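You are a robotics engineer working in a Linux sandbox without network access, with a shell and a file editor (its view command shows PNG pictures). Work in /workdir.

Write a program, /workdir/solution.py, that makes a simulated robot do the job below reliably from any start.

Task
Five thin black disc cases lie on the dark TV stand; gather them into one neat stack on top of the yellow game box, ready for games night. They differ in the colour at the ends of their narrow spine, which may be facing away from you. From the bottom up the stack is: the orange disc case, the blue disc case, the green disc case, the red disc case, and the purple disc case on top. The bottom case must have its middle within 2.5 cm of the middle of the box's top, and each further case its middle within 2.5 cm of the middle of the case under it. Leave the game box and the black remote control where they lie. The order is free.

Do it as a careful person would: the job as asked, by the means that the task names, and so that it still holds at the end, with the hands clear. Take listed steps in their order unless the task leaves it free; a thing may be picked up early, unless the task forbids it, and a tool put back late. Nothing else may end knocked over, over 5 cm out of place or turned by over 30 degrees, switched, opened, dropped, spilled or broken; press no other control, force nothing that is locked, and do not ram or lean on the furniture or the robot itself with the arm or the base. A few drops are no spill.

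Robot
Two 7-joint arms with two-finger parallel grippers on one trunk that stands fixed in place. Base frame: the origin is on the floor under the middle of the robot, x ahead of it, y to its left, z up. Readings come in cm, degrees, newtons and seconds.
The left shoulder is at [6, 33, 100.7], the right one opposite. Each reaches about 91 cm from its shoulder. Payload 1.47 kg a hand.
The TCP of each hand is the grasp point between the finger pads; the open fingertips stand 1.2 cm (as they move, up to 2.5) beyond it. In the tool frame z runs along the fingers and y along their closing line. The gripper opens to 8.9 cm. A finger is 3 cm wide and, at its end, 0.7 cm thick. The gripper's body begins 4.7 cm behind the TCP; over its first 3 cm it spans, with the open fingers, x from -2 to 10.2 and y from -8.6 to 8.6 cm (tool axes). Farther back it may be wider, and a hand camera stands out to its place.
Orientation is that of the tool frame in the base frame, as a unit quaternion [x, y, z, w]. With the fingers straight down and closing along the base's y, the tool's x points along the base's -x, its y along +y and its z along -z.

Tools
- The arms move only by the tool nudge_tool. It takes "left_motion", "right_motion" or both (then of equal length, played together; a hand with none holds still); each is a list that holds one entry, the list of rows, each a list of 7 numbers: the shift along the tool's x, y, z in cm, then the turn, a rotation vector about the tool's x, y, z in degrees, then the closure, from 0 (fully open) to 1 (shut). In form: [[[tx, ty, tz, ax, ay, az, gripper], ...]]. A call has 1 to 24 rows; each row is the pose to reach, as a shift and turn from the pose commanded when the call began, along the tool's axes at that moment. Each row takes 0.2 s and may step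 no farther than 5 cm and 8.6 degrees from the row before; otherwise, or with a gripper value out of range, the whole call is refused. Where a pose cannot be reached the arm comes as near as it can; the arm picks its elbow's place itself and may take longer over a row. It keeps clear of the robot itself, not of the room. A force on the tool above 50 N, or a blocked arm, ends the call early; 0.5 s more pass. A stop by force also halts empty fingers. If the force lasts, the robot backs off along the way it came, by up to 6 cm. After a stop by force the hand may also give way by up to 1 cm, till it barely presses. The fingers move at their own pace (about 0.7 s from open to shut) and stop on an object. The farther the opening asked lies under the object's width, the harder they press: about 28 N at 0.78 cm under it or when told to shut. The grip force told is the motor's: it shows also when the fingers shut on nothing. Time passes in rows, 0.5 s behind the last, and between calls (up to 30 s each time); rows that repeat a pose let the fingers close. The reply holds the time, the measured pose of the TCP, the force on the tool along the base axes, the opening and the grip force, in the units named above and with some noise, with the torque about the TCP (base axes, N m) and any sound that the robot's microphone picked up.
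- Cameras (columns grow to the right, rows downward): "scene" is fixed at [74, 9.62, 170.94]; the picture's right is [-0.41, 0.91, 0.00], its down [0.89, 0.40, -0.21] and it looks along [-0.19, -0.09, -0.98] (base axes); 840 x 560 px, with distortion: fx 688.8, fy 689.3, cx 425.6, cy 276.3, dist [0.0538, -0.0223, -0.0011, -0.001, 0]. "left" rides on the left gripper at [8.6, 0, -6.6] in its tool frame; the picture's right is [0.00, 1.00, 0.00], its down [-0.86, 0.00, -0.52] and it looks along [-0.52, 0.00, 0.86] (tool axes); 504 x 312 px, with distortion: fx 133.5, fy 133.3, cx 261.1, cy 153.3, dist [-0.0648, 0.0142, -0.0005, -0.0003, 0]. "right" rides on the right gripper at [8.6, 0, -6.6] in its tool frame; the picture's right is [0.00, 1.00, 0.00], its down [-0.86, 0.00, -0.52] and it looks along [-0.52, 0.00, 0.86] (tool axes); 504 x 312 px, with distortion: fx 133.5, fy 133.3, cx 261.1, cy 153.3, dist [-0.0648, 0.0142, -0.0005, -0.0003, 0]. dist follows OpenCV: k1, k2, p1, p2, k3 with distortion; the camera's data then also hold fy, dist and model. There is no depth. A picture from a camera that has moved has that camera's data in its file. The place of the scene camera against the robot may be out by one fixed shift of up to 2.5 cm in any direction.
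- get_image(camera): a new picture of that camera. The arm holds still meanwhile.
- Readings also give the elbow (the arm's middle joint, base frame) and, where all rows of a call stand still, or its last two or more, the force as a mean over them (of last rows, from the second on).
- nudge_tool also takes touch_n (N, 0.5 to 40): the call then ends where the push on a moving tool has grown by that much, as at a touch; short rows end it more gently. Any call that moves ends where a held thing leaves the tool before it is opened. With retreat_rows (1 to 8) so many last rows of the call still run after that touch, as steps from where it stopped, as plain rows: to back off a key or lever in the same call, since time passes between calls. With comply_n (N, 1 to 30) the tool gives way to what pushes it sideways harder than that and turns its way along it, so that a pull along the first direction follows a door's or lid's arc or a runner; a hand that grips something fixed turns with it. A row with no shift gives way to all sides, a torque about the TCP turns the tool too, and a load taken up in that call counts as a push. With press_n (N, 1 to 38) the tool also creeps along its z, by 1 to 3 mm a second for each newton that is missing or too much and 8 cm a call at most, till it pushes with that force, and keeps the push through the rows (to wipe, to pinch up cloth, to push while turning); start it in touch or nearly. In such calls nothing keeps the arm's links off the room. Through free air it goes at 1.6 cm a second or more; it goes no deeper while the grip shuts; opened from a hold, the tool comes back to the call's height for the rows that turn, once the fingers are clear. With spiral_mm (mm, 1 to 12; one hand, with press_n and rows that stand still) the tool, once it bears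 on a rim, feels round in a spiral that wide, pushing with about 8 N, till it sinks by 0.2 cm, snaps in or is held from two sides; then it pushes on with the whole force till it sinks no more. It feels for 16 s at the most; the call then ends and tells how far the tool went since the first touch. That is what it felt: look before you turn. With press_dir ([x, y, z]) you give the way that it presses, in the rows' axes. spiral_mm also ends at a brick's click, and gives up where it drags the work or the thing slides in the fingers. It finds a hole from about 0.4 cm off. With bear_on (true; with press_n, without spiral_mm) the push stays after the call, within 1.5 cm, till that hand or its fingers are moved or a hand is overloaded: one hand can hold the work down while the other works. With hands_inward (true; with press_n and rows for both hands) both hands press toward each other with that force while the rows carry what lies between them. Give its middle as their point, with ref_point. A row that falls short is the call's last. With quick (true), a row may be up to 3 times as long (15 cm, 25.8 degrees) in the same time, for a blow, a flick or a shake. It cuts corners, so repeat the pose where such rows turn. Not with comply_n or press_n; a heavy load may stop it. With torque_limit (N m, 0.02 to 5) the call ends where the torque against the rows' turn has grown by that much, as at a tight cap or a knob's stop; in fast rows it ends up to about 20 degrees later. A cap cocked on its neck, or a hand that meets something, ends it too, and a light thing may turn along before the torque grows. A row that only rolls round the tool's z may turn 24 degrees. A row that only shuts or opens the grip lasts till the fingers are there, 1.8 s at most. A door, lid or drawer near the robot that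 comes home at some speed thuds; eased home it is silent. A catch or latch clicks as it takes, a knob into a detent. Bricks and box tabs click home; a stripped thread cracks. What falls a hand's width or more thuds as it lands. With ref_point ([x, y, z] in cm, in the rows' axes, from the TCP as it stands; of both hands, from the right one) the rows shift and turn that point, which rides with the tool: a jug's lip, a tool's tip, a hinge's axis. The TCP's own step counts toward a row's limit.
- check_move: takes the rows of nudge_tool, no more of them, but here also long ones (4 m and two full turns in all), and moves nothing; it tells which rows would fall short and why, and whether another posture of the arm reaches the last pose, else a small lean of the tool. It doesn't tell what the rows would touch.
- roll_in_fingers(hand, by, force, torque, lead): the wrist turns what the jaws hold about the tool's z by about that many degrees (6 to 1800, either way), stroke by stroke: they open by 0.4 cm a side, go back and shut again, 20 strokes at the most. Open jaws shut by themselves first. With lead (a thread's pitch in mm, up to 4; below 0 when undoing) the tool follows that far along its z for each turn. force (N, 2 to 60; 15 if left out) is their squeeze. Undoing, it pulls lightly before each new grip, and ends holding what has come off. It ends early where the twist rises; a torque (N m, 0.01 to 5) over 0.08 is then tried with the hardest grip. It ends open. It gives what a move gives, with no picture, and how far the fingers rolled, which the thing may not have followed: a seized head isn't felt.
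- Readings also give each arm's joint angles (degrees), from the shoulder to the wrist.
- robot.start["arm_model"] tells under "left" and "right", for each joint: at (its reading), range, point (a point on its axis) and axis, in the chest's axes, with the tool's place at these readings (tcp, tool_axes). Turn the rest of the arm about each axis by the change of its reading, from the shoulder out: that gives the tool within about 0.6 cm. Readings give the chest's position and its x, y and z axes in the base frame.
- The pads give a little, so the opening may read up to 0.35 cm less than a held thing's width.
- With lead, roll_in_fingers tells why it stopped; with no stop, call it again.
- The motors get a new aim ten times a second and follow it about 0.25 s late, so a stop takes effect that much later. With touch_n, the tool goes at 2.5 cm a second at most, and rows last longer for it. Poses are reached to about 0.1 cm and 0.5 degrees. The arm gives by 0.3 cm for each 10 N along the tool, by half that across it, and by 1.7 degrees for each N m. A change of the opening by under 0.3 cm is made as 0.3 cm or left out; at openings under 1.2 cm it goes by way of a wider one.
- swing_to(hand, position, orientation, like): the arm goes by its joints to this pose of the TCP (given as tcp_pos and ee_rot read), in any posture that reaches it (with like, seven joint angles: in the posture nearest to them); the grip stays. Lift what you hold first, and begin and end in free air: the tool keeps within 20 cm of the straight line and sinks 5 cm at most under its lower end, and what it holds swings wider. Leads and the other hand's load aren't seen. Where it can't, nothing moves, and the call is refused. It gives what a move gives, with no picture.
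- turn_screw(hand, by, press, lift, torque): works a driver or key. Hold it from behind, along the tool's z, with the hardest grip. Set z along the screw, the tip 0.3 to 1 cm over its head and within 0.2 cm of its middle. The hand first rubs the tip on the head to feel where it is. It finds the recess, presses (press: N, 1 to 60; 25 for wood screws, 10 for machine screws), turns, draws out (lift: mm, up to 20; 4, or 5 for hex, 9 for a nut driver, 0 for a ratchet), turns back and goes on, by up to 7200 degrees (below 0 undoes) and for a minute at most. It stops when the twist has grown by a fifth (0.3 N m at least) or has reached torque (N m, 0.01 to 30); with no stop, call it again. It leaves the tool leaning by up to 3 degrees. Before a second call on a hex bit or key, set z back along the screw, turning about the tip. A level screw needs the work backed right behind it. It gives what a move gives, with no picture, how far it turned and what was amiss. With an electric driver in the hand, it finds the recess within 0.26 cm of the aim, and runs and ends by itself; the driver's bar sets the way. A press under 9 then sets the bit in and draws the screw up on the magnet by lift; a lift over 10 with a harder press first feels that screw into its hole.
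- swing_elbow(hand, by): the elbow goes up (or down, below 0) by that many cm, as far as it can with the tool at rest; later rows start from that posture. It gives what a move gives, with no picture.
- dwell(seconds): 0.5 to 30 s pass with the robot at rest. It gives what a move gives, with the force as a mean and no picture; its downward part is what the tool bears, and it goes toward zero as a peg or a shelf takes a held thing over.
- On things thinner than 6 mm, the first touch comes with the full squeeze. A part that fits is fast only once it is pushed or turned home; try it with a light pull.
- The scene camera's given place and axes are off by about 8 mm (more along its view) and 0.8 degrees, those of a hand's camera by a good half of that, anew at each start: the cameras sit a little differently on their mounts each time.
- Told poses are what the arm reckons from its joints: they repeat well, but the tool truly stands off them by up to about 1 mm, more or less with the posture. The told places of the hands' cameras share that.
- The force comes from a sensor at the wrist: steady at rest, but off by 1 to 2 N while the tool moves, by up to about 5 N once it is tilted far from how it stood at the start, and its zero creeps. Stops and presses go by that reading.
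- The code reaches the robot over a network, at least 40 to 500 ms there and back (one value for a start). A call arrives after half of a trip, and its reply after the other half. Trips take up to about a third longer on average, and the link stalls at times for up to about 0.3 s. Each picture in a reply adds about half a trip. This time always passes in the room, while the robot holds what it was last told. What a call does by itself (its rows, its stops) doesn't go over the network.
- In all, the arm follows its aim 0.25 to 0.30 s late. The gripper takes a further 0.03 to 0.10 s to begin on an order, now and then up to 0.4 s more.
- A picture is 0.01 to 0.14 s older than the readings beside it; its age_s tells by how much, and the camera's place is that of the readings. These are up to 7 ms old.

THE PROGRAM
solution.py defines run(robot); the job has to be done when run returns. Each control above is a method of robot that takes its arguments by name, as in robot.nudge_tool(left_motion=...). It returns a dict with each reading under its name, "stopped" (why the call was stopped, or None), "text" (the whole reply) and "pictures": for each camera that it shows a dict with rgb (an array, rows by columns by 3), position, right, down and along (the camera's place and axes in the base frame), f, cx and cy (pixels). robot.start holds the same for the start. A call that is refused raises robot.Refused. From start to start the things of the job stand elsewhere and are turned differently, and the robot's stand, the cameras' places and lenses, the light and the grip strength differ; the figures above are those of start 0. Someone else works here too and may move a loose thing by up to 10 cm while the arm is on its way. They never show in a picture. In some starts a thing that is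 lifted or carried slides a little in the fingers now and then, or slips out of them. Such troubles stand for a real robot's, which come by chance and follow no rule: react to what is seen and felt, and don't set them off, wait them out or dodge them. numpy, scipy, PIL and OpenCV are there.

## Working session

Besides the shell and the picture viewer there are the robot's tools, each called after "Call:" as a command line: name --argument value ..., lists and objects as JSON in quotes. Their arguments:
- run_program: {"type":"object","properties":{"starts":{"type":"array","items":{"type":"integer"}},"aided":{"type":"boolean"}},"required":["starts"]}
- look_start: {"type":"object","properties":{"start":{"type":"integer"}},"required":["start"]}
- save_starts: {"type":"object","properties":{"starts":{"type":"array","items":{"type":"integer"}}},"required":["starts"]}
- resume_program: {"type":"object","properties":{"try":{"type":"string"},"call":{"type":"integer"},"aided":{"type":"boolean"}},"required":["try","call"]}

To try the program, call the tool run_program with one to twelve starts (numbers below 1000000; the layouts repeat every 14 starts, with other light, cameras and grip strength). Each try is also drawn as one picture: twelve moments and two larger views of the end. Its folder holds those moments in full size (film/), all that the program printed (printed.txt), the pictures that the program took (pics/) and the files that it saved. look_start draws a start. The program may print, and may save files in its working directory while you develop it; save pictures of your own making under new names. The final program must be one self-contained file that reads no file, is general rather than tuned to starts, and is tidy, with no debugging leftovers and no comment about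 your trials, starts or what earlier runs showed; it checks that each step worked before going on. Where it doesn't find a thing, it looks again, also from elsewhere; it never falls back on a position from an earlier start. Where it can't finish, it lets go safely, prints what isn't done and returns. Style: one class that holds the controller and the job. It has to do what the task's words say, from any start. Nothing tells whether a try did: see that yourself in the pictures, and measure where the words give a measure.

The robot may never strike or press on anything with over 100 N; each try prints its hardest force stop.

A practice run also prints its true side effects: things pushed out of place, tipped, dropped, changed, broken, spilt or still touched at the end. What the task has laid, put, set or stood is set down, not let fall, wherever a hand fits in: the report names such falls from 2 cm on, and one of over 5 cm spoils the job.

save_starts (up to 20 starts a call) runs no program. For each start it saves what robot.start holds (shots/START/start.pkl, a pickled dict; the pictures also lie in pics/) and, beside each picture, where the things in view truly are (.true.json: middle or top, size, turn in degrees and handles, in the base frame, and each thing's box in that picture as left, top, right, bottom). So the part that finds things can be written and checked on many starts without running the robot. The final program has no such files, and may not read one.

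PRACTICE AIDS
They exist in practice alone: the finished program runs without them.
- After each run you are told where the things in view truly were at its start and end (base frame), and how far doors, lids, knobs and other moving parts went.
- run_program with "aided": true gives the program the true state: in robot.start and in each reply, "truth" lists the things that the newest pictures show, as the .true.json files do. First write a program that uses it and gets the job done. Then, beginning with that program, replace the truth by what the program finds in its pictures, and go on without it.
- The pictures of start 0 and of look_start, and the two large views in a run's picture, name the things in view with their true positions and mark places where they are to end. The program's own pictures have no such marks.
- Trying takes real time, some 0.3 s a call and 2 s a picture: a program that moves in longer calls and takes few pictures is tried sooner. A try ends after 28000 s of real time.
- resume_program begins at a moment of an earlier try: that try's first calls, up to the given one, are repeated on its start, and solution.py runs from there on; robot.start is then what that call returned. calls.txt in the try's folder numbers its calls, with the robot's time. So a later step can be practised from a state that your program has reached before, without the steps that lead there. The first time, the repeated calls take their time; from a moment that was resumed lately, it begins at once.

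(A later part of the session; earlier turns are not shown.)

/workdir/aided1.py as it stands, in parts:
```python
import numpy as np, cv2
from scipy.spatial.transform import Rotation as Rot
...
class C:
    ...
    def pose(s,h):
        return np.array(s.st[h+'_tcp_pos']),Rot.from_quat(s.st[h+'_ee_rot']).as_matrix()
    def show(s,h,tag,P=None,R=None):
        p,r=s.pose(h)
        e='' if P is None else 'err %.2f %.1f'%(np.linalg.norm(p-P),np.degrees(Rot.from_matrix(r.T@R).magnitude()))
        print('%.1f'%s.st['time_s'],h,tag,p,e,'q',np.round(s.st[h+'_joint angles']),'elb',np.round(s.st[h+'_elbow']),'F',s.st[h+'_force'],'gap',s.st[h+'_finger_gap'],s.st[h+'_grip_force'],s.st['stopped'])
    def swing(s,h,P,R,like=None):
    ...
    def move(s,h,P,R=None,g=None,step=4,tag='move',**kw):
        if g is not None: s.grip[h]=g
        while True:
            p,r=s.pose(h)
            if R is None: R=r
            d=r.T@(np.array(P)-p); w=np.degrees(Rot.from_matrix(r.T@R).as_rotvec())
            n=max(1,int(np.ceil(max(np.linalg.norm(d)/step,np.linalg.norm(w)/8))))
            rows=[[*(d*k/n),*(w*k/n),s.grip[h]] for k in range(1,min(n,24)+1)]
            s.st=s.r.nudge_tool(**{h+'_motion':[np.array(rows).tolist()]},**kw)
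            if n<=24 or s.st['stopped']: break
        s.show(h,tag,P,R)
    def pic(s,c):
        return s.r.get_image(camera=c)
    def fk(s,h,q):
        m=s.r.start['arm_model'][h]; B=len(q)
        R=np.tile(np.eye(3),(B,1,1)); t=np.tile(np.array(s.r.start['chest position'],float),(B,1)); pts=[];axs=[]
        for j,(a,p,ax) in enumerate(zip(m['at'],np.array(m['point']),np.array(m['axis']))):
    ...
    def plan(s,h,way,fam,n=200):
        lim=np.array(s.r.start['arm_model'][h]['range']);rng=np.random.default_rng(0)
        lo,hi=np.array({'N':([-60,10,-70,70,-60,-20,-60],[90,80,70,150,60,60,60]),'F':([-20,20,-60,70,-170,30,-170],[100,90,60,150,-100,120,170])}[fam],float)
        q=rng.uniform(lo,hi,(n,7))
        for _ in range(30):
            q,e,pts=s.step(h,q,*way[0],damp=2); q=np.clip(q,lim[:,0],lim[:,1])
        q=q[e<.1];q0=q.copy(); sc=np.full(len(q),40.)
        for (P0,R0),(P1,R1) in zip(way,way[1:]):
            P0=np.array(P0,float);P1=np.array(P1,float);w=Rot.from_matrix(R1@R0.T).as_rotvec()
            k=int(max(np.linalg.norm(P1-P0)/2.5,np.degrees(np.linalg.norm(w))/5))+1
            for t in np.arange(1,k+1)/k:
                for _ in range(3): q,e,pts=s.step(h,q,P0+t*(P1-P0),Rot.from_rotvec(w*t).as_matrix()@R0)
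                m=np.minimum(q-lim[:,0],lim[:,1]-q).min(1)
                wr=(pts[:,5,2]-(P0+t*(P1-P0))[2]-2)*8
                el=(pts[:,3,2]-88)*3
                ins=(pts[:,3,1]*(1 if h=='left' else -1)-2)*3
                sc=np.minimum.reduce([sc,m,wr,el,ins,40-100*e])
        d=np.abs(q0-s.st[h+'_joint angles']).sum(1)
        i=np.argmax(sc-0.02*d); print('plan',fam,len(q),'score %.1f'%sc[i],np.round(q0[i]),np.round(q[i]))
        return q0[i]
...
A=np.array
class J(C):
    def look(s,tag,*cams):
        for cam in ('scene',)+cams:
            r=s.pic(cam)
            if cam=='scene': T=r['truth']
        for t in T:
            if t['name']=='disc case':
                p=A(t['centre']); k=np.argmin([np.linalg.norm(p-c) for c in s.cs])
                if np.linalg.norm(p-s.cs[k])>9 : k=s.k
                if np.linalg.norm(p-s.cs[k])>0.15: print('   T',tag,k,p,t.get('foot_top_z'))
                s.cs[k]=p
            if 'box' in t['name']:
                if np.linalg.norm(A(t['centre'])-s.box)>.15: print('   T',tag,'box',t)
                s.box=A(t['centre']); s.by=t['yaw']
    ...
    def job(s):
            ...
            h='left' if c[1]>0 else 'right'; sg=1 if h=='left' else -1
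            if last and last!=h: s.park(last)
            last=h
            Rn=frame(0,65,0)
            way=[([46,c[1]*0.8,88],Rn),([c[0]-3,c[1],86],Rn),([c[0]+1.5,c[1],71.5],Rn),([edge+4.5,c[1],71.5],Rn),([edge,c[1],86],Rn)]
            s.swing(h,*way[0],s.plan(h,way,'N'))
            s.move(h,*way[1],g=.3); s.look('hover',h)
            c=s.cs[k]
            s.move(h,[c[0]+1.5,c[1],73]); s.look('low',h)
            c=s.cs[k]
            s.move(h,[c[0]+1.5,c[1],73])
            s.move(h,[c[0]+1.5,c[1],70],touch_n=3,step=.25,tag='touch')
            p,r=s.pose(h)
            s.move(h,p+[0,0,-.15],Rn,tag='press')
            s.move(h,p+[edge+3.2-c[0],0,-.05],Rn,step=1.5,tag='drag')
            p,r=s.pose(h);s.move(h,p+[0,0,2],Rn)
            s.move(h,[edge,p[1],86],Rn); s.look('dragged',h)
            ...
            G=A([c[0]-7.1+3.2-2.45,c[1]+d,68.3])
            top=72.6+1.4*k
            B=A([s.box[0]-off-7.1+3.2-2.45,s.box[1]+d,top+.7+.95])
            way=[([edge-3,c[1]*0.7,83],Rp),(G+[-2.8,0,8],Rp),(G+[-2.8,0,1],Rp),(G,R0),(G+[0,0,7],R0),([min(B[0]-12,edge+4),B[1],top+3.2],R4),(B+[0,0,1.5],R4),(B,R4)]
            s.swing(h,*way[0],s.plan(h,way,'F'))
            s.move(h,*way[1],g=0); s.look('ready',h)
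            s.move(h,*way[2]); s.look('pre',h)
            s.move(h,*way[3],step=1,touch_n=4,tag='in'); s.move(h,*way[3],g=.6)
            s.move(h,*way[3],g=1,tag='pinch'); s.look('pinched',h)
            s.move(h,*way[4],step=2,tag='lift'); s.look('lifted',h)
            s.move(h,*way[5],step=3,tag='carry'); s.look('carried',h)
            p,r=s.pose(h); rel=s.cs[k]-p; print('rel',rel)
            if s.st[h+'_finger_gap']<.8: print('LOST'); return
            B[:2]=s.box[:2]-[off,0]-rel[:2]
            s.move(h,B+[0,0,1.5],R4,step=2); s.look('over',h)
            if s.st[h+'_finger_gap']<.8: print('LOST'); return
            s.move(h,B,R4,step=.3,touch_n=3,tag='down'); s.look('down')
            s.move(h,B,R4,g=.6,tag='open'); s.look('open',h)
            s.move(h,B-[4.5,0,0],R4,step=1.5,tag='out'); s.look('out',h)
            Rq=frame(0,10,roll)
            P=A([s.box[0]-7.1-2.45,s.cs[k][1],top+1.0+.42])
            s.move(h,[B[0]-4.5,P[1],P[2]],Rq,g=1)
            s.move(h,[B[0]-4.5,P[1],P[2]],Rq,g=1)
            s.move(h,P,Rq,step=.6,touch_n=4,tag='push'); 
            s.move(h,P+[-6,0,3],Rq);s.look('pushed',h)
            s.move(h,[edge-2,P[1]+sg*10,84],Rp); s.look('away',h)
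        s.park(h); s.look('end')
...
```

```bash
cd /workdir; d=$(ls -d runs/* | tail -1); sed 's/q \[.*elb \[[^]]*\]//' $d/printed.txt | cut -c1-150 | head -64
```

```text
2.2 left move [39.94 22.02 91.95] err 0.08 0.1  F [0.2, -0.6, -0.1] gap 8.87 0.0 None
3.4 right move [ 39.97 -22.03  92.  ] err 0.04 0.3  F [0.2, 0.1, 0.1] gap 8.87 0.0 None
plan N 191 score 39.0 [ -64.  -13.   23.  142. -134.  -35.  104.] [ -64.  -13.   23.  142. -134.  -35.  104.]
10.4 left swing [39.94 45.02 91.95] err 0.08 0.3  F [-0.1, -0.2, 0.2] gap 8.87 0.1 None
plan N 191 score 35.7 [  61.  -47.  -59.  145.  117.  -45. -139.] [  61.  -47.  -59.  145.  117.  -45. -139.]
13.7 right swing [ 39.93 -44.96  91.98] err 0.08 0.3  F [0.3, 0.2, -0.2] gap 8.87 0.0 None
plan N 199 score 39.9 [ 29.  26.  27. 103. 134. -46. -97.] [  28.   32.   24.   97.  134.  -44. -102.]
16.7 right swing [46.05 -2.52 88.  ] err 0.06 0.1  F [0.5, 0.0, -0.3] gap 8.87 0.1 None
17.9 right move [54.97 -3.16 86.02] err 0.05 0.3  F [-0.1, 0.0, -0.1] gap 6.19 0.1 None
19.8 right move [59.53 -3.17 73.01] err 0.04 0.1  F [0.3, 0.3, 0.4] gap 6.19 0.1 None
21.1 right move [59.49 -3.24 72.98] err 0.05 0.2  F [0.1, 0.1, 0.1] gap 6.19 0.0 None
23.5 right touch [59.57 -3.22 71.5 ] err 1.50 0.2  F [0.0, -0.1, 0.3] gap 6.19 0.1 stopped in row 9 (right hand): the force on the tool changed by as 
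24.3 right press [59.53 -3.22 71.49] err 0.15 0.3  F [-0.3, -0.3, 3.4] gap 6.23 1.0 None
25.8 right drag [54.82 -3.22 71.46] err 0.05 0.3  F [1.3, 0.4, 2.7] gap 6.23 0.7 None
26.8 right move [54.72 -3.27 73.28] err 0.21 0.5  F [0.3, 0.3, -0.1] gap 6.19 0.1 None
28.4 right move [50.   -3.29 86.01] err 0.07 0.2  F [0.2, 0.2, -0.1] gap 6.19 0.2 None
   T dragged 0 [53.3 -3.2 68.3] [67.6, 69.0]
d -3.5 off 1.823889887575838
plan F 148 score 29.8 [  37.   22.   19.  140. -120.   69. -111.] [  31.   58.    2.   99. -145.   67. -104.]
34.8 right swing [47.01 -2.24 83.02] err 0.02 0.3  F [0.4, 0.3, -0.4] gap 6.19 0.1 None
36.0 right move [44.07 -6.75 76.26] err 0.10 0.3  F [0.1, 0.4, -0.4] gap 8.87 0.1 None
37.5 right move [44.23 -6.65 69.36] err 0.11 0.4  F [0.2, 0.5, -0.6] gap 8.87 0.0 None
39.8 right in [46.85 -6.7  68.3 ] err 0.10 0.5  F [0.6, 0.6, -0.4] gap 8.87 0.1 None
40.6 right move [47.02 -6.75 68.21] err 0.12 0.0  F [0.7, 0.4, -0.8] gap 3.51 0.0 None
42.0 right pinch [46.94 -6.62 68.33] err 0.09 0.1  F [0.5, 0.3, -0.6] gap 1.41 20.4 None
   T pinched 0 [53.2 -3.1 68.4] [67.7, 69.1]
43.9 right lift [46.9  -6.77 75.33] err 0.09 0.1  F [0.4, 0.4, -1.2] gap 1.41 20.1 None
   T lifted 0 [53.2 -3.3 75.3] [74.6, 76.0]
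46.4 right carry [53.93 -5.4  75.87] err 0.14 0.6  F [0.6, 0.5, -1.4] gap 1.41 20.1 None
   T carried 0 [60.2 -2.  75.5] [74.3, 76.7]
rel [ 6.27  3.4  -0.37]
49.2 right move [70.98 -5.41 75.65] err 0.12 0.3  F [0.7, 0.3, -1.5] gap 1.41 20.1 None
   T over 0 [77.3 -2.  75.3] [74.0, 76.5]
52.1 right down [70.9  -5.48 74.21] err 0.09 0.3  F [0.7, 0.2, -1.2] gap 1.41 20.5 None
   T down 0 [77.2 -2.  73.8] [72.6, 75.0]
53.7 right open [70.96 -5.34 74.3 ] err 0.09 0.3  F [0.8, 0.4, -0.7] gap 3.51 0.0 None
   T open 0 [77.  -1.9 73.3] [72.6, 74.0]
55.5 right out [66.33 -5.37 74.25] err 0.08 0.2  F [0.4, 0.3, -0.4] gap 3.51 0.2 None
57.6 right move [66.48 -2.17 73.97] err 0.19 0.4  F [0.4, 0.5, -0.4] gap 0.0 14.7 None
59.2 right move [66.41 -1.84 74.01] err 0.16 0.5  F [0.5, 0.2, -0.4] gap 0.0 15.6 None
61.2 right push [69.41 -2.03 73.97] err 0.07 0.3  F [0.3, 0.5, -0.5] gap 0.0 14.6 None
62.2 right move [63.47 -2.06 77.09] err 0.09 0.2  F [0.7, 0.4, -0.5] gap 0.0 14.9 None
   T pushed 0 [79.  -2.2 73.3] [72.6, 74.0]
64.5 right move [ 47.95 -11.88  83.94] err 0.14 0.2  F [0.7, 0.7, -0.4] gap 0.0 14.9 None
plan N 191 score 39.0 [ -64.  -13.   23.  142. -134.  -35.  104.] [ -64.  -13.   23.  142. -134.  -35.  104.]
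70.1 right swing [ 39.96 -45.01  91.99] err 0.04 0.3  F [0.2, 0.3, -0.3] gap 0.0 14.4 None
plan N 199 score 39.9 [-68.  37. 102. 142. -76.  49.  85.] [-66.  33.  90. 139. -77.  41.  80.]
72.7 left swing [45.98 12.65 88.02] err 0.03 0.2  F [-0.3, 0.0, -0.1] gap 8.87 0.0 None
73.9 left move [55.02 15.82 85.99] err 0.03 0.2  F [-0.2, -0.1, 0.4] gap 6.19 0.0 None
75.8 left move [59.5  15.72 72.99] err 0.08 0.0  F [-0.5, -0.2, 0.0] gap 6.19 0.0 None
77.0 left move [59.51 15.76 72.96] err 0.06 0.0  F [-0.1, 0.1, 0.0] gap 6.19 0.0 None
79.3 left touch [59.53 15.83 71.5 ] err 1.50 0.1  F [-0.4, 0.5, 0.7] gap 6.19 0.0 stopped in row 8 (left hand): the force on the tool changed by as mu
80.2 left press [59.54 15.83 71.5 ] err 0.15 0.1  F [-0.3, 0.6, 2.6] gap 6.19 0.5 None
81.6 left drag [54.82 15.79 71.51] err 0.12 0.4  F [1.3, 0.1, 4.2] gap 6.23 0.5 None
82.5 left move [54.69 15.84 73.2 ] err 0.34 0.1  F [-0.3, -0.2, 0.0] gap 6.19 0.1 None
83.9 left move [49.95 15.85 86.07] err 0.10 0.4  F [-0.2, 0.0, -0.5] gap 6.19 0.1 None
   T dragged 1 [53.3 15.7 68.3] [67.6, 69.0]
d 0 off 3.9000000000000004
plan F 148 score 24.9 [  51.   13.   -4.  152. -129.   63. -102.] [  44.   59.   -5.   93. -133.   63. -107.]
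89.0 left swing [46.99 10.97 83.  ] err 0.02 0.2  F [-0.2, -0.4, 0.2] gap 6.19 0.0 None
90.5 left move [44.09 15.72 76.32] err 0.07 0.2  F [0.1, 0.0, 0.1] gap 8.87 0.1 None
91.9 left move [44.18 15.65 69.2 ] err 0.12 0.4  F [-0.1, -0.4, -0.3] gap 8.87 0.0 None
94.2 left in [46.95 15.75 68.38] err 0.09 0.1  F [0.0, -0.4, 0.0] gap 8.87 0.0 None
95.6 left move [46.98 15.72 68.23] err 0.08 0.1  F [0.3, 0.1, -0.2] gap 3.59 0.0 None
```

```bash
cd /workdir; d=runs/006_start3; sed 's/q \[.*elb \[[^]]*\]//' $d/printed.txt | cut -c1-110 | grep -n "" | sed -n '65,175p' | grep -v "T .* 0 \[79" | grep " T \|rel\|carry\|down\|pinch\|push" | head -40; ls $d/pics | wc -l; du -sh $d; tail -2 $d/printed.txt | cut -c1-200
```

```text
65:96.4 left pinch [46.94 15.72 68.32] err 0.03 0.3  F [0.2, 0.0, 0.0] gap 1.41 19.7 None
67:   T lifted 1 [53.2 15.6 75.4] [74.6, 76.1]
68:100.8 left carry [54.02 -1.98 77.26] err 0.07 0.3  F [0.0, -0.1, -0.7] gap 1.41 20.0 None
69:   T carried 1 [60.3 -2.  76.9] [75.7, 78.1]
70:rel [ 6.28 -0.02 -0.36]
72:   T over 0 [75.2 -1.9 76.9] [75.7, 78.0]
73:105.7 left down [68.76 -1.9  75.59] err 0.12 0.2  F [0.3, -0.5, -0.6] gap 1.41 20.3 None
75:   T down 0 [75.  -2.  75.2] [74.0, 76.4]
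78:   T open 0 [75.  -2.  74.7] [74.0, 75.4]
81:   T out 0 [75.  -2.  74.7] [74.0, 75.4]
84:114.5 left push [69.42 -1.88 75.35] err 0.14 0.2  F [-0.5, 0.0, -0.3] gap 0.0 14.9 None
111:   T dragged 2 [ 53.3 -22.3  68.3] [67.6, 69.0]
123:150.8 right pinch [ 46.93 -22.3   68.3 ] err 0.02 0.2  F [0.7, 0.3, -0.6] gap 1.41 19.9 None
129:   T lifted 2 [ 53.3 -22.3  75.3] [74.6, 76.0]
130:156.1 right carry [54.02 -2.02 78.57] err 0.04 0.5  F [0.5, 0.3, -1.3] gap 1.41 19.9 None
133:   T carried 1 [60.4 -2.  78.2] [77.0, 79.4]
134:rel [ -0.72 -20.28  -3.27]
138:   T over 2 [81.3 17.8 78.3] [77.1, 79.5]
139:162.4 right down [74.96 17.63 78.51] err 1.81 0.3  F [0.6, 0.4, -1.1] gap 1.41 19.9 None
142:   T down 2 [81.3 17.7 78.1] [76.9, 79.3]
146:   T open 2 [81.  17.7 73.4] [67.6, 79.2]
150:   T out 2 [79.8 18.  72. ] [67.6, 76.5]
153:169.3 right push [69.43 18.02 76.9 ] err 0.08 0.1  F [1.0, 0.2, -0.3] gap 0.0 14.8 None
157:   T pushed 2 [79.8 17.9 68.3] [67.6, 69.0]
218
47M	runs/006_start3
   T over 0 [79.1 -2.  74.7] [74.0, 75.4]
   T over 3 [75.  23.7 79.5] [78.3, 80.7]
```

View /workdir/runs/006_start3/film.png

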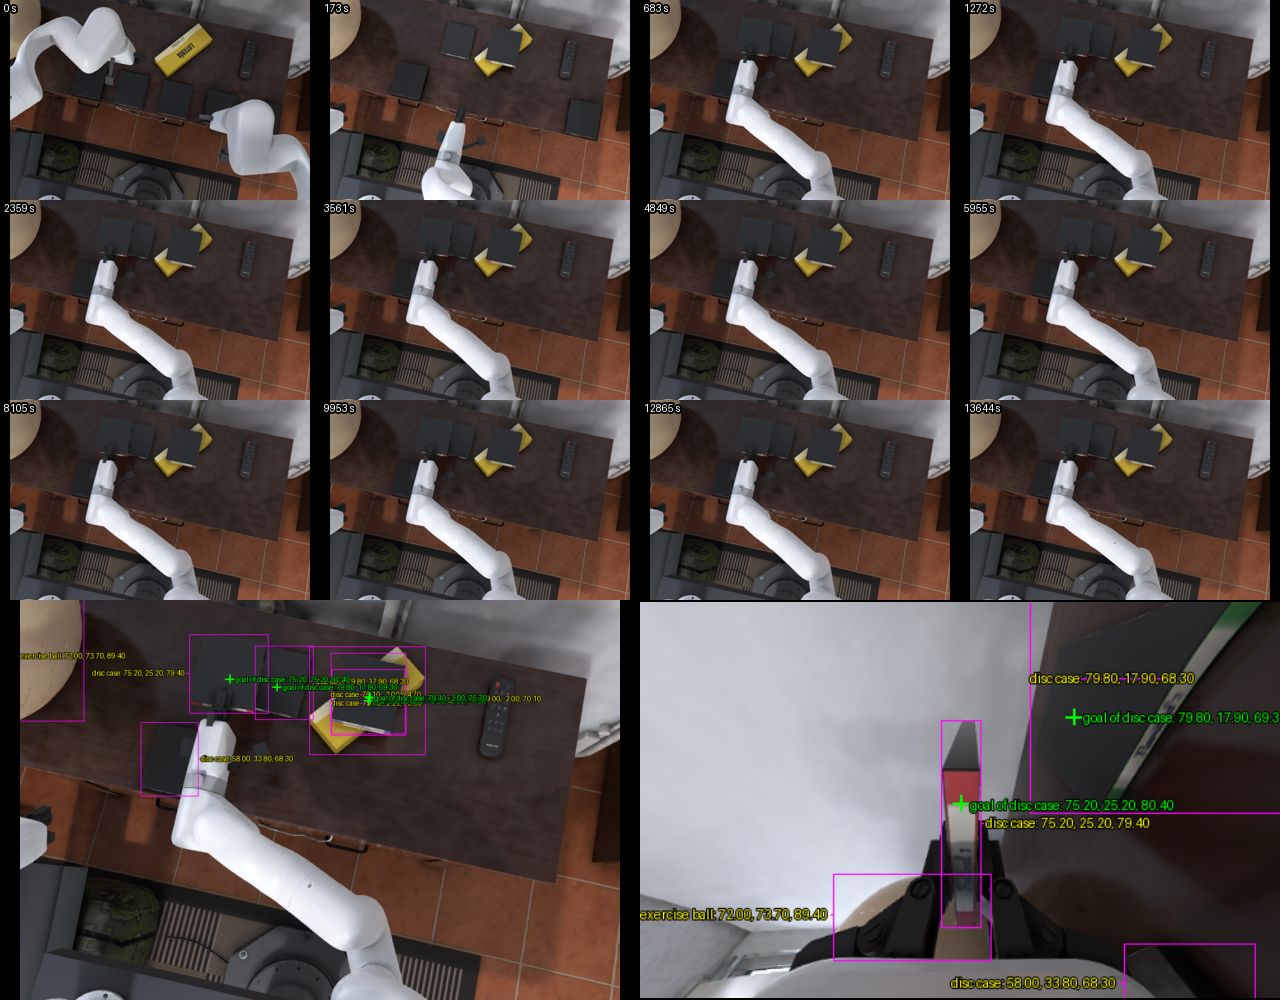

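```bash
cd /workdir; python3 - <<'EOF'
s=open('aided1.py').read()
s=s.replace("import numpy as np, cv2","import numpy as np, cv2, time\nfrom scipy.optimize import linear_sum_assignment\nT0=time.time()")
s=s.replace("        while True:\n","        for _ in range(3):\n            s.calls=getattr(s,'calls',0)+1\n            if s.calls>250 or time.time()-T0>1200: raise RuntimeError('budget')\n")
s=s.replace("print('%.1f'%s.st['time_s'],h,tag,p,e,'q',np.round(s.st[h+'_joint angles']),'elb',np.round(s.st[h+'_elbow']),","print('%.0f/%.0f'%(s.st['time_s'],time.time()-T0),h,tag,p,e,")
a=s.index("        for t in T:\n            if t['name']=='disc case':");b=s.index("            if 'box' in t['name']:")
s=s[:a]+"""        D=[t for t in T if t['name']=='disc case']
        cost=np.array([[np.linalg.norm(A(t['centre'])-c)**.5 for c in s.cs] for t in D])
        for i,k in zip(*linear_sum_assignment(cost)):
            t=D[i];p=A(t['centre'])
            if np.linalg.norm(p-s.cs[k])>0.15: print('   T',tag,k,p,t.get('foot_top_z'))
            s.cs[k]=p
        for t in T:
            if 'remote' in t['name']:
                if np.linalg.norm(A(t['centre'])-getattr(s,'rem',t['centre']))>.15: print('   T',tag,'remote',t)
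                s.rem=A(t['centre'])
"""+s[b:]
s=s.replace("s.look('low',h)","s.look('low')").replace("s.look('pinched',h)","pass").replace("s.look('down')","pass").replace("s.look('open',h)","pass").replace("s.look('lifted',h)","s.look('lifted')").replace("s.look('away',h)","pass")
s=s.replace("            if s.st[h+'_finger_gap']<.8: print('LOST'); return\n            B[:2]","            if s.st[h+'_finger_gap']<.8 or np.linalg.norm(rel)>10: print('LOST'); s.r.dwell(seconds=1); s.look('lost',h); return\n            B[:2]")
s=s.replace("            if s.st[h+'_finger_gap']<.8: print('LOST'); return\n","            if s.st[h+'_finger_gap']<.8: print('LOST'); s.r.dwell(seconds=1); s.look('lost',h); return\n")
s=s.replace("        s.show(h,tag,P,R)\n    def pic","        s.show(h,tag,P,R)\n        if not s.st['stopped'] and np.linalg.norm(s.pose(h)[0]-P)>2: raise RuntimeError('short')\n        x=[l for l in s.st['text'].split('\\n') if 'sound' in l or 'heard' in l or 'micro' in l]\n        if x: print(x)\n    def pic")
open('aided1.py','w').write(s);open('solution.py','w').write(s)
EOF
grep -n "while" solution.py; python3 -m py_compile solution.py
```

```text
(no output)
```

Call:
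run_program --starts '[1,7,11,12]' --aided true

```text
start 1: the program ran to its end; ended at 262 s after 236 calls; force stops 0; side effects: none; picture: runs/007_start1/film.png
truly, at the start (base frame, cm): disc case middle [58.0, 1.7, 68.3], turned 90.0 degrees; board game box middle [82.4, 4.2, 70.1], turned 41.0 degrees; disc case middle [58.0, 20.7, 68.3], turned 90.0 degrees; disc case middle [58.0, -17.3, 68.3], turned 90.0 degrees; disc case middle [58.0, -35.3, 68.3], turned -90.0 degrees; disc case middle [58.0, 38.7, 68.3], turned 90.0 degrees; remote control middle [82.0, -25.0, 68.5], turned -90.0 degrees
truly, at the end (base frame, cm): disc case middle [82.6, 4.1, 73.3], turned -149.0 degrees; board game box middle [82.4, 4.2, 70.1], turned 41.0 degrees; disc case middle [82.7, 3.9, 74.7], turned -147.0 degrees; disc case middle [82.8, 4.2, 76.1], turned -143.0 degrees; disc case middle [82.6, 4.0, 77.5], turned -142.0 degrees; disc case middle [82.5, 4.2, 78.9], turned -142.0 degrees
truly, parts that move: backup battery power button slides from 0 (shut) to 3 (open) mm: -0 at the start, -0 to -0 on the way, -0 at the end; router front aerial turns from 0 (shut) to 75 (open) degrees: 0 at the start, 0 to 0 on the way, 0 at the end; power strip switch slides from 0 (shut) to 12 (open) mm: 12 at the start, 12 to 12 on the way, 12 at the end; router rear aerial turns from 0 (shut) to 75 (open) degrees: 0 at the start, 0 to 0 on the way, 0 at the end; backup battery test button slides from 0 (shut) to 3 (open) mm: -0 at the start, -0 to -0 on the way, -0 at the end; router power button slides from 0 (shut) to 3 (open) mm: -0 at the start, -0 to -0 on the way, -0 at the end
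221/375 left press [59.51 38.8  71.52] err 0.14 0.1 F [-0.3, 0.3, 4.3] gap 6.25 0.7 None
222/378 left drag [54.74 38.68 71.52] err 0.13 0.6 F [1.3, -0.2, 3.8] gap 6.25 0.8 None
223/379 left move [54.57 38.77 73.37] err 0.24 0.3 F [0.1, 0.3, 0.5] gap 6.22 0.1 None
224/381 left move [50.09 38.52 85.98] err 0.18 0.4 F [0.0, -0.1, 0.3] gap 6.22 0.1 None
   T dragged 4 [53.2 38.7 68.3] [67.6, 69.0]
d 0 off 3.9000000000000004
plan F 148 score 13.1 [ 111.   45.  -74.  164. -157.   49.  -50.] [  61.   59.  -34.   96. -130.   46.  -91.]
228/389 left swing [46.98 27.04 82.97] err 0.06 0.3 F [1.2, 0.3, 1.2] gap 6.22 0.1 None
230/391 left move [44.02 38.79 76.21] err 0.13 0.5 F [1.1, 0.3, 1.3] gap 8.88 0.1 None
231/394 left move [44.07 38.72 69.32] err 0.03 0.2 F [1.3, 0.2, 1.5] gap 8.88 0.0 None
233/398 left in [46.88 38.63 68.31] err 0.08 0.4 F [1.4, 0.2, 1.5] gap 8.88 0.0 None
234/399 left move [46.84 38.73 68.36] err 0.07 0.4 F [1.5, 0.1, 1.5] gap 3.51 0.1 None
236/402 left pinch [46.86 38.72 68.31] err 0.02 0.0 F [1.7, 0.0, 1.6] gap 1.41 25.5 None
237/404 left lift [46.84 38.64 75.33] err 0.07 0.2 F [1.9, 0.0, 1.0] gap 1.41 25.4 None
   T lifted 4 [53.2 38.6 75.3] [74.6, 76.1]
240/411 left carry [53.97  4.23 81.32] err 0.09 0.3 F [1.5, 0.2, 0.6] gap 1.41 25.8 None
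   T carried 4 [60.4  4.2 80.9] [79.7, 82.1]
rel [ 6.43 -0.03 -0.42]
243/417 left move [72.05  4.24 81.38] err 0.04 0.2 F [1.4, 0.1, 0.7] gap 1.41 25.7 None
   T over 4 [79.1  4.3 80.9] [79.6, 82.1]
245/421 left down [72.08  4.24 79.87] err 0.02 0.2 F [1.4, 0.1, 1.2] gap 1.41 25.7 None
246/423 left open [72.07  4.25 79.85] err 0.02 0.4 F [1.4, 0.1, 1.5] gap 3.51 0.0 None
248/425 left out [67.59  4.19 79.83] err 0.05 0.2 F [1.5, 0.2, 1.6] gap 3.51 0.0 None
   T out 4 [78.9  4.3 78.9] [78.2, 79.6]
249/429 left move [67.54  4.27 79.62] err 0.04 0.4 F [1.2, 0.2, 1.4] gap 0.0 19.7 None
250/430 left move [67.55  4.3  79.63] err 0.02 0.3 F [1.3, 0.3, 1.4] gap 0.0 19.6 None
253/435 left push [72.85  4.4  79.59] err 0.10 0.5 F [1.2, 0.2, 1.5] gap 0.0 19.9 None
254/437 left move [66.85  4.29 82.62] err 0.01 0.4 F [1.4, 0.3, 1.6] gap 0.0 19.9 None
   T pushed 3 [82.6  4.  77.5] [76.8, 78.2]
   T pushed 4 [82.5  4.2 78.9] [78.2, 79.6]
256/442 left move [48.13 14.21 84.  ] err 0.16 0.4 F [1.1, 0.3, 1.4] gap 0.0 20.0 None
plan N 191 score 38.9 [ -64.  -13.   22.  142. -134.  -35.  104.] [ -64.  -13.   22.  142. -134.  -35.  104.]
262/450 left swing [40.03 45.03 91.96] err 0.06 0.4 F [0.4, 0.2, 0.3] gap 0.0 20.1 None

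start 7: the program crashed; ended at 196 s after 167 calls; force stops 0; side effects: disc case is still touched; picture: runs/007_start7/film.png
truly, at the start (base frame, cm): disc case middle [58.0, 6.7, 68.3], turned 90.0 degrees; board game box middle [87.5, 9.2, 70.1], turned 63.0 degrees; disc case middle [58.0, 25.7, 68.3], turned 90.0 degrees; disc case middle [58.0, -12.3, 68.3], turned 90.0 degrees; disc case middle [58.0, -30.3, 68.3], turned -90.0 degrees; disc case middle [58.0, 43.7, 68.3], turned 90.0 degrees; remote control middle [82.0, -20.0, 68.5], turned -90.0 degrees
truly, at the end (base frame, cm): disc case middle [87.7, 9.2, 73.3], turned 157.0 degrees; board game box middle [87.5, 9.2, 70.1], turned 63.0 degrees; disc case middle [87.9, 9.2, 74.7], turned 145.0 degrees; disc case middle [87.6, 9.2, 76.1], turned 145.0 degrees; disc case middle [56.3, -31.0, 68.3], turned -2.0 degrees; disc case middle [58.0, 43.7, 68.3], turned 90.0 degrees; remote control middle [82.0, -20.0, 68.5], turned -90.0 degrees
truly, parts that move: router front aerial turns from 0 (shut) to 75 (open) degrees: 0 at the start, 0 to 0 on the way, 0 at the end; power strip switch slides from 0 (shut) to 12 (open) mm: 12 at the start, 12 to 12 on the way, 12 at the end; router rear aerial turns from 0 (shut) to 75 (open) degrees: 0 at the start, 0 to 0 on the way, 0 at the end; backup battery power button slides from 0 (shut) to 3 (open) mm: -0 at the start, -0 to -0 on the way, -0 at the end; backup battery test button slides from 0 (shut) to 3 (open) mm: -0 at the start, -0 to -0 on the way, -0 at the end; router power button slides from 0 (shut) to 3 (open) mm: -0 at the start, -0 to -0 on the way, -0 at the end
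 err 0.06 0.5 F [-0.3, -0.1, -0.2] gap 6.21 0.1 None
174/288 right move [ 59.52 -30.33  73.02] err 0.04 0.0 F [-0.1, -0.1, 0.1] gap 6.21 0.1 None
   T low 3 [ 64.  -30.7  68.3] [67.6, 69.0]
176/291 right move [ 65.49 -30.61  73.02] err 0.09 0.0 F [0.6, -0.4, 0.3] gap 6.21 0.1 None
178/294 right touch [ 65.56 -30.7   71.48] err 1.48 0.1 F [-0.1, 0.1, -0.1] gap 6.21 0.1 stopped in row 9 (right hand): the force on the tool changed by as much as was asked; the commanded pose now lies on the row's line, as far along as the tool got
179/296 right press [ 65.61 -30.69  71.48] err 0.16 0.6 F [0.8, -0.3, 4.0] gap 6.21 0.3 None
181/299 right drag [ 54.8  -30.81  71.49] err 0.13 0.2 F [1.3, -0.2, 3.9] gap 6.24 0.6 None
182/301 right move [ 54.68 -30.75  73.28] err 0.25 0.1 F [-0.3, 0.2, 0.2] gap 6.21 0.1 None
183/303 right move [ 50.07 -30.86  86.06] err 0.10 0.5 F [-0.2, -0.1, 0.2] gap 6.21 0.0 None
   T dragged 3 [ 56.3 -31.   68.3] [67.6, 69.0]
d 0 off 3.9000000000000004
plan F 148 score 18.0 [  99.   16.  -65.  162. -147.   57.  -83.] [  49.   77.  -22.   56. -111.   42. -121.]
190/312 right swing [ 47.02 -21.71  83.01] err 0.02 0.2 F [0.1, -0.1, -0.1] gap 6.21 0.0 None
191/314 right move [ 47.11 -31.04  76.28] err 0.06 0.4 F [-0.2, 0.1, -0.5] gap 8.88 0.1 None
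192/317 right move [ 47.13 -30.93  69.27] err 0.08 0.2 F [0.4, -0.1, -0.2] gap 8.88 0.0 None
194/321 right in [ 49.11 -31.01  68.49] err 0.86 4.6 F [-1.7, 0.3, 0.6] gap 8.88 0.7 stopped in row 3 (right hand): the force on the tool changed by as much as was asked; the commanded pose now lies on the row's line, as far along as the tool got
196/324 right move [ 47.74 -31.02  66.97] err 2.58 4.2 F [-33.8, 1.7, -16.3] gap 4.23 20.2 None
Traceback (most recent call last):
  File "solution.py", line 170, in run
    def run(robot): J(robot).job()
                    ~~~~~~~~~~~~^^
  File "solution.py", line 150, in job
    s.move(h,*way[3],step=1,touch_n=4,tag='in'); s.move(h,*way[3],g=.6)
                                                 ~~~~~~^^^^^^^^^^^^^^^^
  File "solution.py", line 40, in move
    if not s.st['stopped'] and np.linalg.norm(s.pose(h)[0]-P)>2: raise RuntimeError('short')
                                                                 ^^^^^^^^^^^^^^^^^^^^^^^^^^^
RuntimeError: short

start 11: the program ran to its end; ended at 325 s after 237 calls; force stops 0; side effects: none; picture: runs/007_start11/film.png
truly, at the start (base frame, cm): disc case middle [58.0, -3.3, 68.3], turned 90.0 degrees; board game box middle [74.3, -0.3, 70.1], turned -93.0 degrees; disc case middle [58.0, 15.7, 68.3], turned 90.0 degrees; disc case middle [58.0, -22.3, 68.3], turned 90.0 degrees; disc case middle [58.0, -40.3, 68.3], turned -90.0 degrees; disc case middle [58.0, 33.7, 68.3], turned 90.0 degrees; remote control middle [82.0, -30.0, 68.5], turned -90.0 degrees
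truly, at the end (base frame, cm): disc case middle [74.3, -0.1, 73.3], turned 156.0 degrees; board game box middle [74.3, -0.3, 70.1], turned -93.0 degrees; disc case middle [74.4, -0.5, 74.7], turned 169.0 degrees; disc case middle [74.6, -0.3, 76.1], turned -165.0 degrees; disc case middle [74.6, -0.1, 77.5], turned -158.0 degrees; disc case middle [74.4, -0.2, 78.9], turned -158.0 degrees; exercise ball middle [72.0, 73.7, 89.4], turned -90.0 degrees
truly, parts that move: router front aerial turns from 0 (shut) to 75 (open) degrees: 0 at the start, 0 to 0 on the way, 0 at the end; router power button slides from 0 (shut) to 3 (open) mm: -0 at the start, -0 to -0 on the way, -0 at the end; router pairing button slides from 0 (shut) to 3 (open) mm: -0 at the start, -0 to -0 on the way, -0 at the end; router rear aerial turns from 0 (shut) to 75 (open) degrees: 0 at the start, 0 to 0 on the way, 0 at the end; backup battery power button slides from 0 (shut) to 3 (open) mm: -0 at the start, -0 to -0 on the way, -0 at the end; backup battery test button slides from 0 (shut) to 3 (open) mm: -0 at the start, -0 to -0 on the way, -0 at the end
3.72 71.47] err 0.14 0.4 F [-0.6, -0.7, 4.1] gap 6.25 0.8 None
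276/460 left drag [54.8  33.68 71.48] err 0.09 0.2 F [1.4, -0.6, 3.6] gap 6.25 0.8 None
277/462 left move [54.64 33.71 73.27] err 0.27 0.4 F [-0.2, 0.2, -0.2] gap 6.22 0.1 None
278/465 left move [50.   33.59 86.09] err 0.13 0.1 F [-0.2, -0.1, 0.2] gap 6.22 0.1 None
   T dragged 4 [53.2 33.7 68.3] [67.6, 69.0]
d 0 off 3.9000000000000004
plan F 147 score 13.8 [ 108.   27.  -73.  162. -150.   52.  -71.] [  68.   52.  -29.  107. -123.   54.  -96.]
285/476 left swing [47.04 23.57 83.01] err 0.05 0.2 F [0.1, -0.4, 0.4] gap 6.22 0.0 None
287/479 left move [43.97 33.7  76.23] err 0.11 0.2 F [0.3, -0.4, -0.2] gap 8.88 0.1 None
289/483 left move [44.07 33.7  69.28] err 0.03 0.3 F [0.5, -0.3, 0.2] gap 8.88 0.2 None
292/489 left in [46.83 33.69 68.27] err 0.04 0.2 F [0.5, -0.3, 0.3] gap 8.88 0.0 None
294/491 left move [46.81 33.75 68.39] err 0.11 0.2 F [0.5, -0.3, 0.1] gap 3.59 0.1 None
295/494 left pinch [46.93 33.64 68.29] err 0.10 0.2 F [0.5, 0.0, 0.5] gap 1.41 28.2 None
297/498 left lift [46.74 33.71 75.3 ] err 0.11 0.3 F [0.2, -0.6, -0.6] gap 1.41 28.3 None
   T lifted 4 [53.  33.7 75.3] [74.5, 76.0]
300/507 left carry [52.19 -0.3  81.31] err 0.17 0.2 F [0.5, -0.2, -0.7] gap 1.41 28.1 None
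   T carried 4 [59.  -0.7 80.9] [79.7, 82.1]
rel [ 6.81 -0.4  -0.41]
303/513 left move [63.57  0.07 81.28] err 0.08 0.3 F [0.0, -0.3, -0.8] gap 1.41 28.1 None
   T over 4 [70.4 -0.3 80.8] [79.5, 82.0]
306/519 left down [63.62  0.08 79.88] err 0.05 0.1 F [0.3, -0.4, -0.5] gap 1.41 27.8 None
308/521 left open [63.54  0.09 79.88] err 0.06 0.4 F [0.4, -0.3, 0.0] gap 3.51 0.0 None
309/523 left out [59.09  0.23 79.89] err 0.14 0.4 F [0.5, -0.3, 0.2] gap 3.51 0.1 None
   T out 4 [70.3 -0.3 78.9] [78.2, 79.6]
311/527 left move [59.06 -0.29 79.52] err 0.10 0.1 F [0.1, -0.2, -0.1] gap 0.0 21.5 None
312/528 left move [59.08 -0.4  79.67] err 0.11 0.2 F [0.4, -0.1, 0.1] gap 0.0 21.9 None
315/534 left push [64.81 -0.25 79.61] err 0.08 0.1 F [0.0, -0.4, 0.3] gap 0.0 21.4 None
316/536 left move [58.8  -0.28 82.64] err 0.06 0.3 F [0.5, -0.4, 0.4] gap 0.0 21.0 None
   T pushed 3 [74.6 -0.1 77.5] [76.8, 78.2]
   T pushed 4 [74.4 -0.2 78.9] [78.2, 79.6]
319/541 left move [47.86  9.63 83.94] err 0.17 0.3 F [0.1, -0.5, 0.0] gap 0.0 22.0 None
plan N 191 score 39.0 [ -64.  -13.   23.  142. -134.  -35.  104.] [ -64.  -13.   23.  142. -134.  -35.  104.]
324/549 left swing [40.   44.98 92.  ] err 0.02 0.2 F [0.1, 0.0, -0.1] gap 0.0 21.5 None

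start 12: the program ran to its end; ended at 355 s after 237 calls; force stops 0; side effects: none; picture: runs/007_start12/film.png
truly, at the start (base frame, cm): disc case middle [63.0, -3.3, 68.3], turned 90.0 degrees; board game box middle [81.4, -0.3, 70.1], turned -78.0 degrees; disc case middle [63.0, 15.7, 68.3], turned 90.0 degrees; disc case middle [63.0, -22.3, 68.3], turned 90.0 degrees; disc case middle [63.0, -40.3, 68.3], turned -90.0 degrees; disc case middle [63.0, 33.7, 68.3], turned 90.0 degrees
truly, at the end (base frame, cm): disc case middle [81.5, -0.3, 73.3], turned -161.0 degrees; board game box middle [81.4, -0.3, 70.1], turned -78.0 degrees; disc case middle [81.7, -0.3, 74.7], turned -157.0 degrees; disc case middle [81.6, -0.3, 76.1], turned -155.0 degrees; disc case middle [81.5, -0.3, 77.5], turned -151.0 degrees; disc case middle [81.5, -0.3, 78.9], turned -146.0 degrees
truly, parts that move: backup battery power button slides from 0 (shut) to 3 (open) mm: -0 at the start, -0 to -0 on the way, -0 at the end; router front aerial turns from 0 (shut) to 75 (open) degrees: 0 at the start, 0 to 0 on the way, 0 at the end; router power button slides from 0 (shut) to 3 (open) mm: -0 at the start, -0 to -0 on the way, -0 at the end; router pairing button slides from 0 (shut) to 3 (open) mm: -0 at the start, -0 to -0 on the way, -0 at the end; router rear aerial turns from 0 (shut) to 75 (open) degrees: 0 at the start, 0 to 0 on the way, 0 at the end; backup battery test button slides from 0 (shut) to 3 (open) mm: -0 at the start, -0 to -0 on the way, -0 at the end
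got
298/487 left press [64.54 33.74 71.45] err 0.14 0.2 F [-0.8, 0.1, 1.8] gap 6.2 0.3 None
299/490 left drag [59.77 33.73 71.43] err 0.06 0.2 F [-0.1, -0.6, 3.7] gap 6.24 0.5 None
300/492 left move [59.6  33.83 73.25] err 0.27 0.4 F [-1.4, 0.5, -0.5] gap 6.2 0.0 None
302/495 left move [55.07 33.7  86.04] err 0.09 0.3 F [-0.7, 0.2, 0.0] gap 6.2 0.0 None
   T dragged 4 [58.2 33.7 68.3] [67.6, 69.0]
d 0 off 3.9000000000000004
plan F 146 score 14.9 [ 101.   42.  -69.  153. -157.   45.  -57.] [  65.   63.  -37.   92. -122.   43.  -95.]
310/507 left swing [51.97 23.62 83.04] err 0.06 0.1 F [-1.6, 0.1, 0.0] gap 6.2 0.1 None
312/510 left move [49.01 33.68 76.24] err 0.07 0.2 F [-1.1, -0.1, -0.2] gap 8.88 0.1 None
314/515 left move [49.06 33.68 69.26] err 0.05 0.4 F [-1.1, -0.1, -0.3] gap 8.88 0.1 None
317/521 left in [51.87 33.71 68.37] err 0.07 0.3 F [-1.0, 0.1, -0.4] gap 8.88 0.1 None
319/523 left move [51.86 33.73 68.28] err 0.04 0.4 F [-1.4, 0.2, -0.4] gap 3.56 0.0 None
321/525 left pinch [51.85 33.68 68.33] err 0.04 0.6 F [-1.3, 0.3, -0.7] gap 1.39 27.7 None
323/529 left lift [51.79 33.7  75.33] err 0.07 0.2 F [-1.4, 0.0, -1.0] gap 1.39 28.4 None
   T lifted 4 [58.2 33.6 75.3] [74.5, 76.0]
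327/537 left carry [59.16 -0.3  81.4 ] err 0.16 0.6 F [-1.3, 0.1, -1.3] gap 1.39 28.4 None
   T carried 4 [65.5 -0.3 81. ] [79.8, 82.2]
rel [ 6.34  0.   -0.4 ]
330/544 left move [71.12 -0.26 81.37] err 0.06 0.2 F [-0.8, -0.3, -1.2] gap 1.39 28.2 None
   T over 4 [77.5 -0.3 80.9] [79.7, 82.1]
333/552 left down [71.16 -0.27 79.82] err 0.04 0.2 F [-1.1, -0.3, -1.0] gap 1.39 28.2 None
334/554 left open [71.14 -0.28 79.83] err 0.03 0.2 F [-1.2, 0.2, -0.3] gap 3.53 0.1 None
336/556 left out [66.66 -0.36 79.87] err 0.06 0.3 F [-1.1, -0.1, -0.2] gap 3.53 0.0 None
   T out 4 [77.4 -0.3 78.9] [78.2, 79.6]
338/561 left move [66.66 -0.28 79.72] err 0.10 0.3 F [-1.3, 0.1, -0.2] gap 0.0 21.7 None
340/563 left move [66.65 -0.31 79.59] err 0.03 0.3 F [-1.3, 0.1, -0.4] gap 0.0 21.5 None
343/569 left push [71.83 -0.34 79.51] err 0.12 0.4 F [-1.2, -0.2, -0.3] gap 0.0 21.5 None
344/572 left move [65.87 -0.29 82.63] err 0.02 0.3 F [-1.4, 0.0, -0.3] gap 0.0 21.0 None
   T pushed 4 [81.5 -0.3 78.9] [78.2, 79.6]
348/578 left move [53.13  9.67 84.07] err 0.15 0.1 F [-1.3, 0.0, -0.4] gap 0.0 21.1 None
plan N 191 score 39.0 [ -64.  -13.   23.  142. -134.  -35.  104.] [ -64.  -13.   23.  142. -134.  -35.  104.]
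354/588 left swing [39.96 45.02 92.  ] err 0.04 0.3 F [-0.7, 0.0, -0.6] gap 0.0 21.3 None
```

```bash
cd /workdir; for s in 1 7 11 12; do echo "== $s"; grep -h "rel \|T low\|T hover\|T before\|T ready\|T pre\|T start\|T over\|T out\|T dragged\|LOST\|sound\|heard\|box\|remote" runs/007_start$s/printed.txt | cut -c1-60 | awk '{printf "%s |", $0} END {print ""}' | sed 's/  */ /g'; done; ls runs/007_start7/pics | tail -22 | grep png | tr '\n' ' '
```

```text
== 1
 T dragged 0 [53.4 1.8 68.3] [67.6, 69.0] |rel [ 6.88 -3.66 -0.5 ] | T over 0 [80.8 4.5 75.2] [73.9, 76.4] | T out 0 [80.7 4.3 73.3] [72.6, 74.0] | T dragged 1 [53.2 20.7 68.3] [67.6, 69.0] |rel [ 6.39 0.04 -0.47] | T over 1 [78.5 4.3 76.6] [75.4, 77.9] | T out 1 [78.3 4.1 74.7] [74.0, 75.4] | T dragged 2 [ 53.2 -17.3 68.3] [67.6, 69.0] |rel [ 6.39 -0.12 -0.35] | T over 2 [78.5 4.3 78.1] [76.9, 79.3] | T out 2 [78.3 4.2 76.1] [75.4, 76.8] | T dragged 3 [ 53.1 -35.3 68.3] [67.6, 69.0] |rel [ 6.31 0.04 -0.5 ] | T over 3 [78.6 4.2 79.5] [78.3, 80.8] | T out 3 [78.4 4.1 77.5] [76.8, 78.2] | T dragged 4 [53.2 38.7 68.3] [67.6, 69.0] |rel [ 6.43 -0.03 -0.42] | T over 4 [79.1 4.3 80.9] [79.6, 82.1] | T out 4 [78.9 4.3 78.9] [78.2, 79.6] |
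== 7
 T dragged 0 [53.2 6.6 68.3] [67.6, 69.0] |rel [ 6.3 -2.27 -0.39] | T over 0 [86. 9.3 75.3] [74.1, 76.6] | T out 0 [85.9 9.3 73.3] [72.6, 74.0] | T dragged 1 [53.3 25.8 68.3] [67.6, 69.0] |rel [ 6.42 0.09 -0.35] | T over 1 [83.6 9.1 76.8] [75.7, 78.0] | T out 1 [83.5 9.3 74.7] [74.0, 75.4] | T dragged 2 [ 53.2 -12.4 68.3] [67.6, 69.0] |rel [ 6.26 -0.1 -0.35] | T over 2 [83.6 9.1 78. ] [76.8, 79.3] | T out 2 [82.6 9.3 76.1] [75.4, 76.8] | T low 3 [ 64. -30.7 68.3] [67.6, 69.0] | T dragged 3 [ 56.3 -31. 68.3] [67.6, 69.0] |
== 11
 T dragged 0 [53.2 -3.3 68.3] [67.6, 69.0] |rel [ 6.37 -0.27 -0.45] | T over 0 [73. -0.3 75.3] [74.1, 76.5] | T out 0 [72.9 -0.2 73.3] [72.6, 74.0] | T low 1 [60.5 9.5 68.3] [67.6, 69.0] | T dragged 1 [53.2 9.6 68.3] [67.6, 69.0] |rel [ 6.31 0.06 -0.48] | T over 1 [70.4 -0.3 76.5] [75.3, 77.8] | T out 1 [70.3 -0.3 74.7] [74.0, 75.4] | T dragged 2 [ 53.2 -22.2 68.3] [67.6, 69.0] |rel [ 6.45 -0.01 -0.51] | T over 2 [70.4 -0.3 78.1] [76.8, 79.4] | T out 2 [70.1 -0.2 76.1] [75.4, 76.8] | T dragged 3 [ 53. -40.3 68.3] [67.6, 69.0] |rel [ 6.37 -0.03 -0.38] | T over 3 [70.5 -0.4 79.4] [78.2, 80.7] | T out 3 [70.2 -0.2 77.5] [76.8, 78.2] | T dragged 4 [53.2 33.7 68.3] [67.6, 69.0] |rel [ 6.81 -0.4 -0.41] | T over 4 [70.4 -0.3 80.8] [79.5, 82.0] | T out 4 [70.3 -0.3 78.9] [78.2, 79.6] |
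== 12
 T dragged 0 [58.1 -3.4 68.3] [67.6, 69.0] |rel [ 6.35 1.05 -0.46] | T over 0 [79.9 -0.3 75.3] [74.1, 76.6] | T out 0 [79.8 -0.3 73.3] [72.6, 74.0] | T dragged 1 [58.1 15.7 68.3] [67.6, 69.0] |rel [ 6.38 -0.05 -0.32] | T over 1 [77.5 -0.3 76.8] [75.6, 78.1] | T out 1 [77.4 -0.3 74.7] [74.0, 75.4] | T dragged 2 [ 58.2 -22.2 68.3] [67.6, 69.0] |rel [ 6.36 0.04 -0.32] | T over 2 [77.5 -0.4 78.2] [77.1, 79.4] | T out 2 [77.4 -0.3 76.1] [75.4, 76.8] | T dragged 3 [ 58.2 -40.3 68.3] [67.6, 69.0] |rel [ 6.27 0.05 -0.41] | T over 3 [77.6 -0.3 79.5] [78.3, 80.7] | T out 3 [77.4 -0.3 77.5] [76.8, 78.2] | T dragged 4 [58.2 33.7 68.3] [67.6, 69.0] |rel [ 6.34 0. -0.4 ] | T over 4 [77.5 -0.3 80.9] [79.7, 82.1] | T out 4 [77.4 -0.3 78.9] [78.2, 79.6] |
155_right.png 157_scene.png 160_scene.png 161_right.png 163_scene.png 170_scene.png 171_right.png 174_scene.png 175_right.png 177_scene.png 178_right.png 
```

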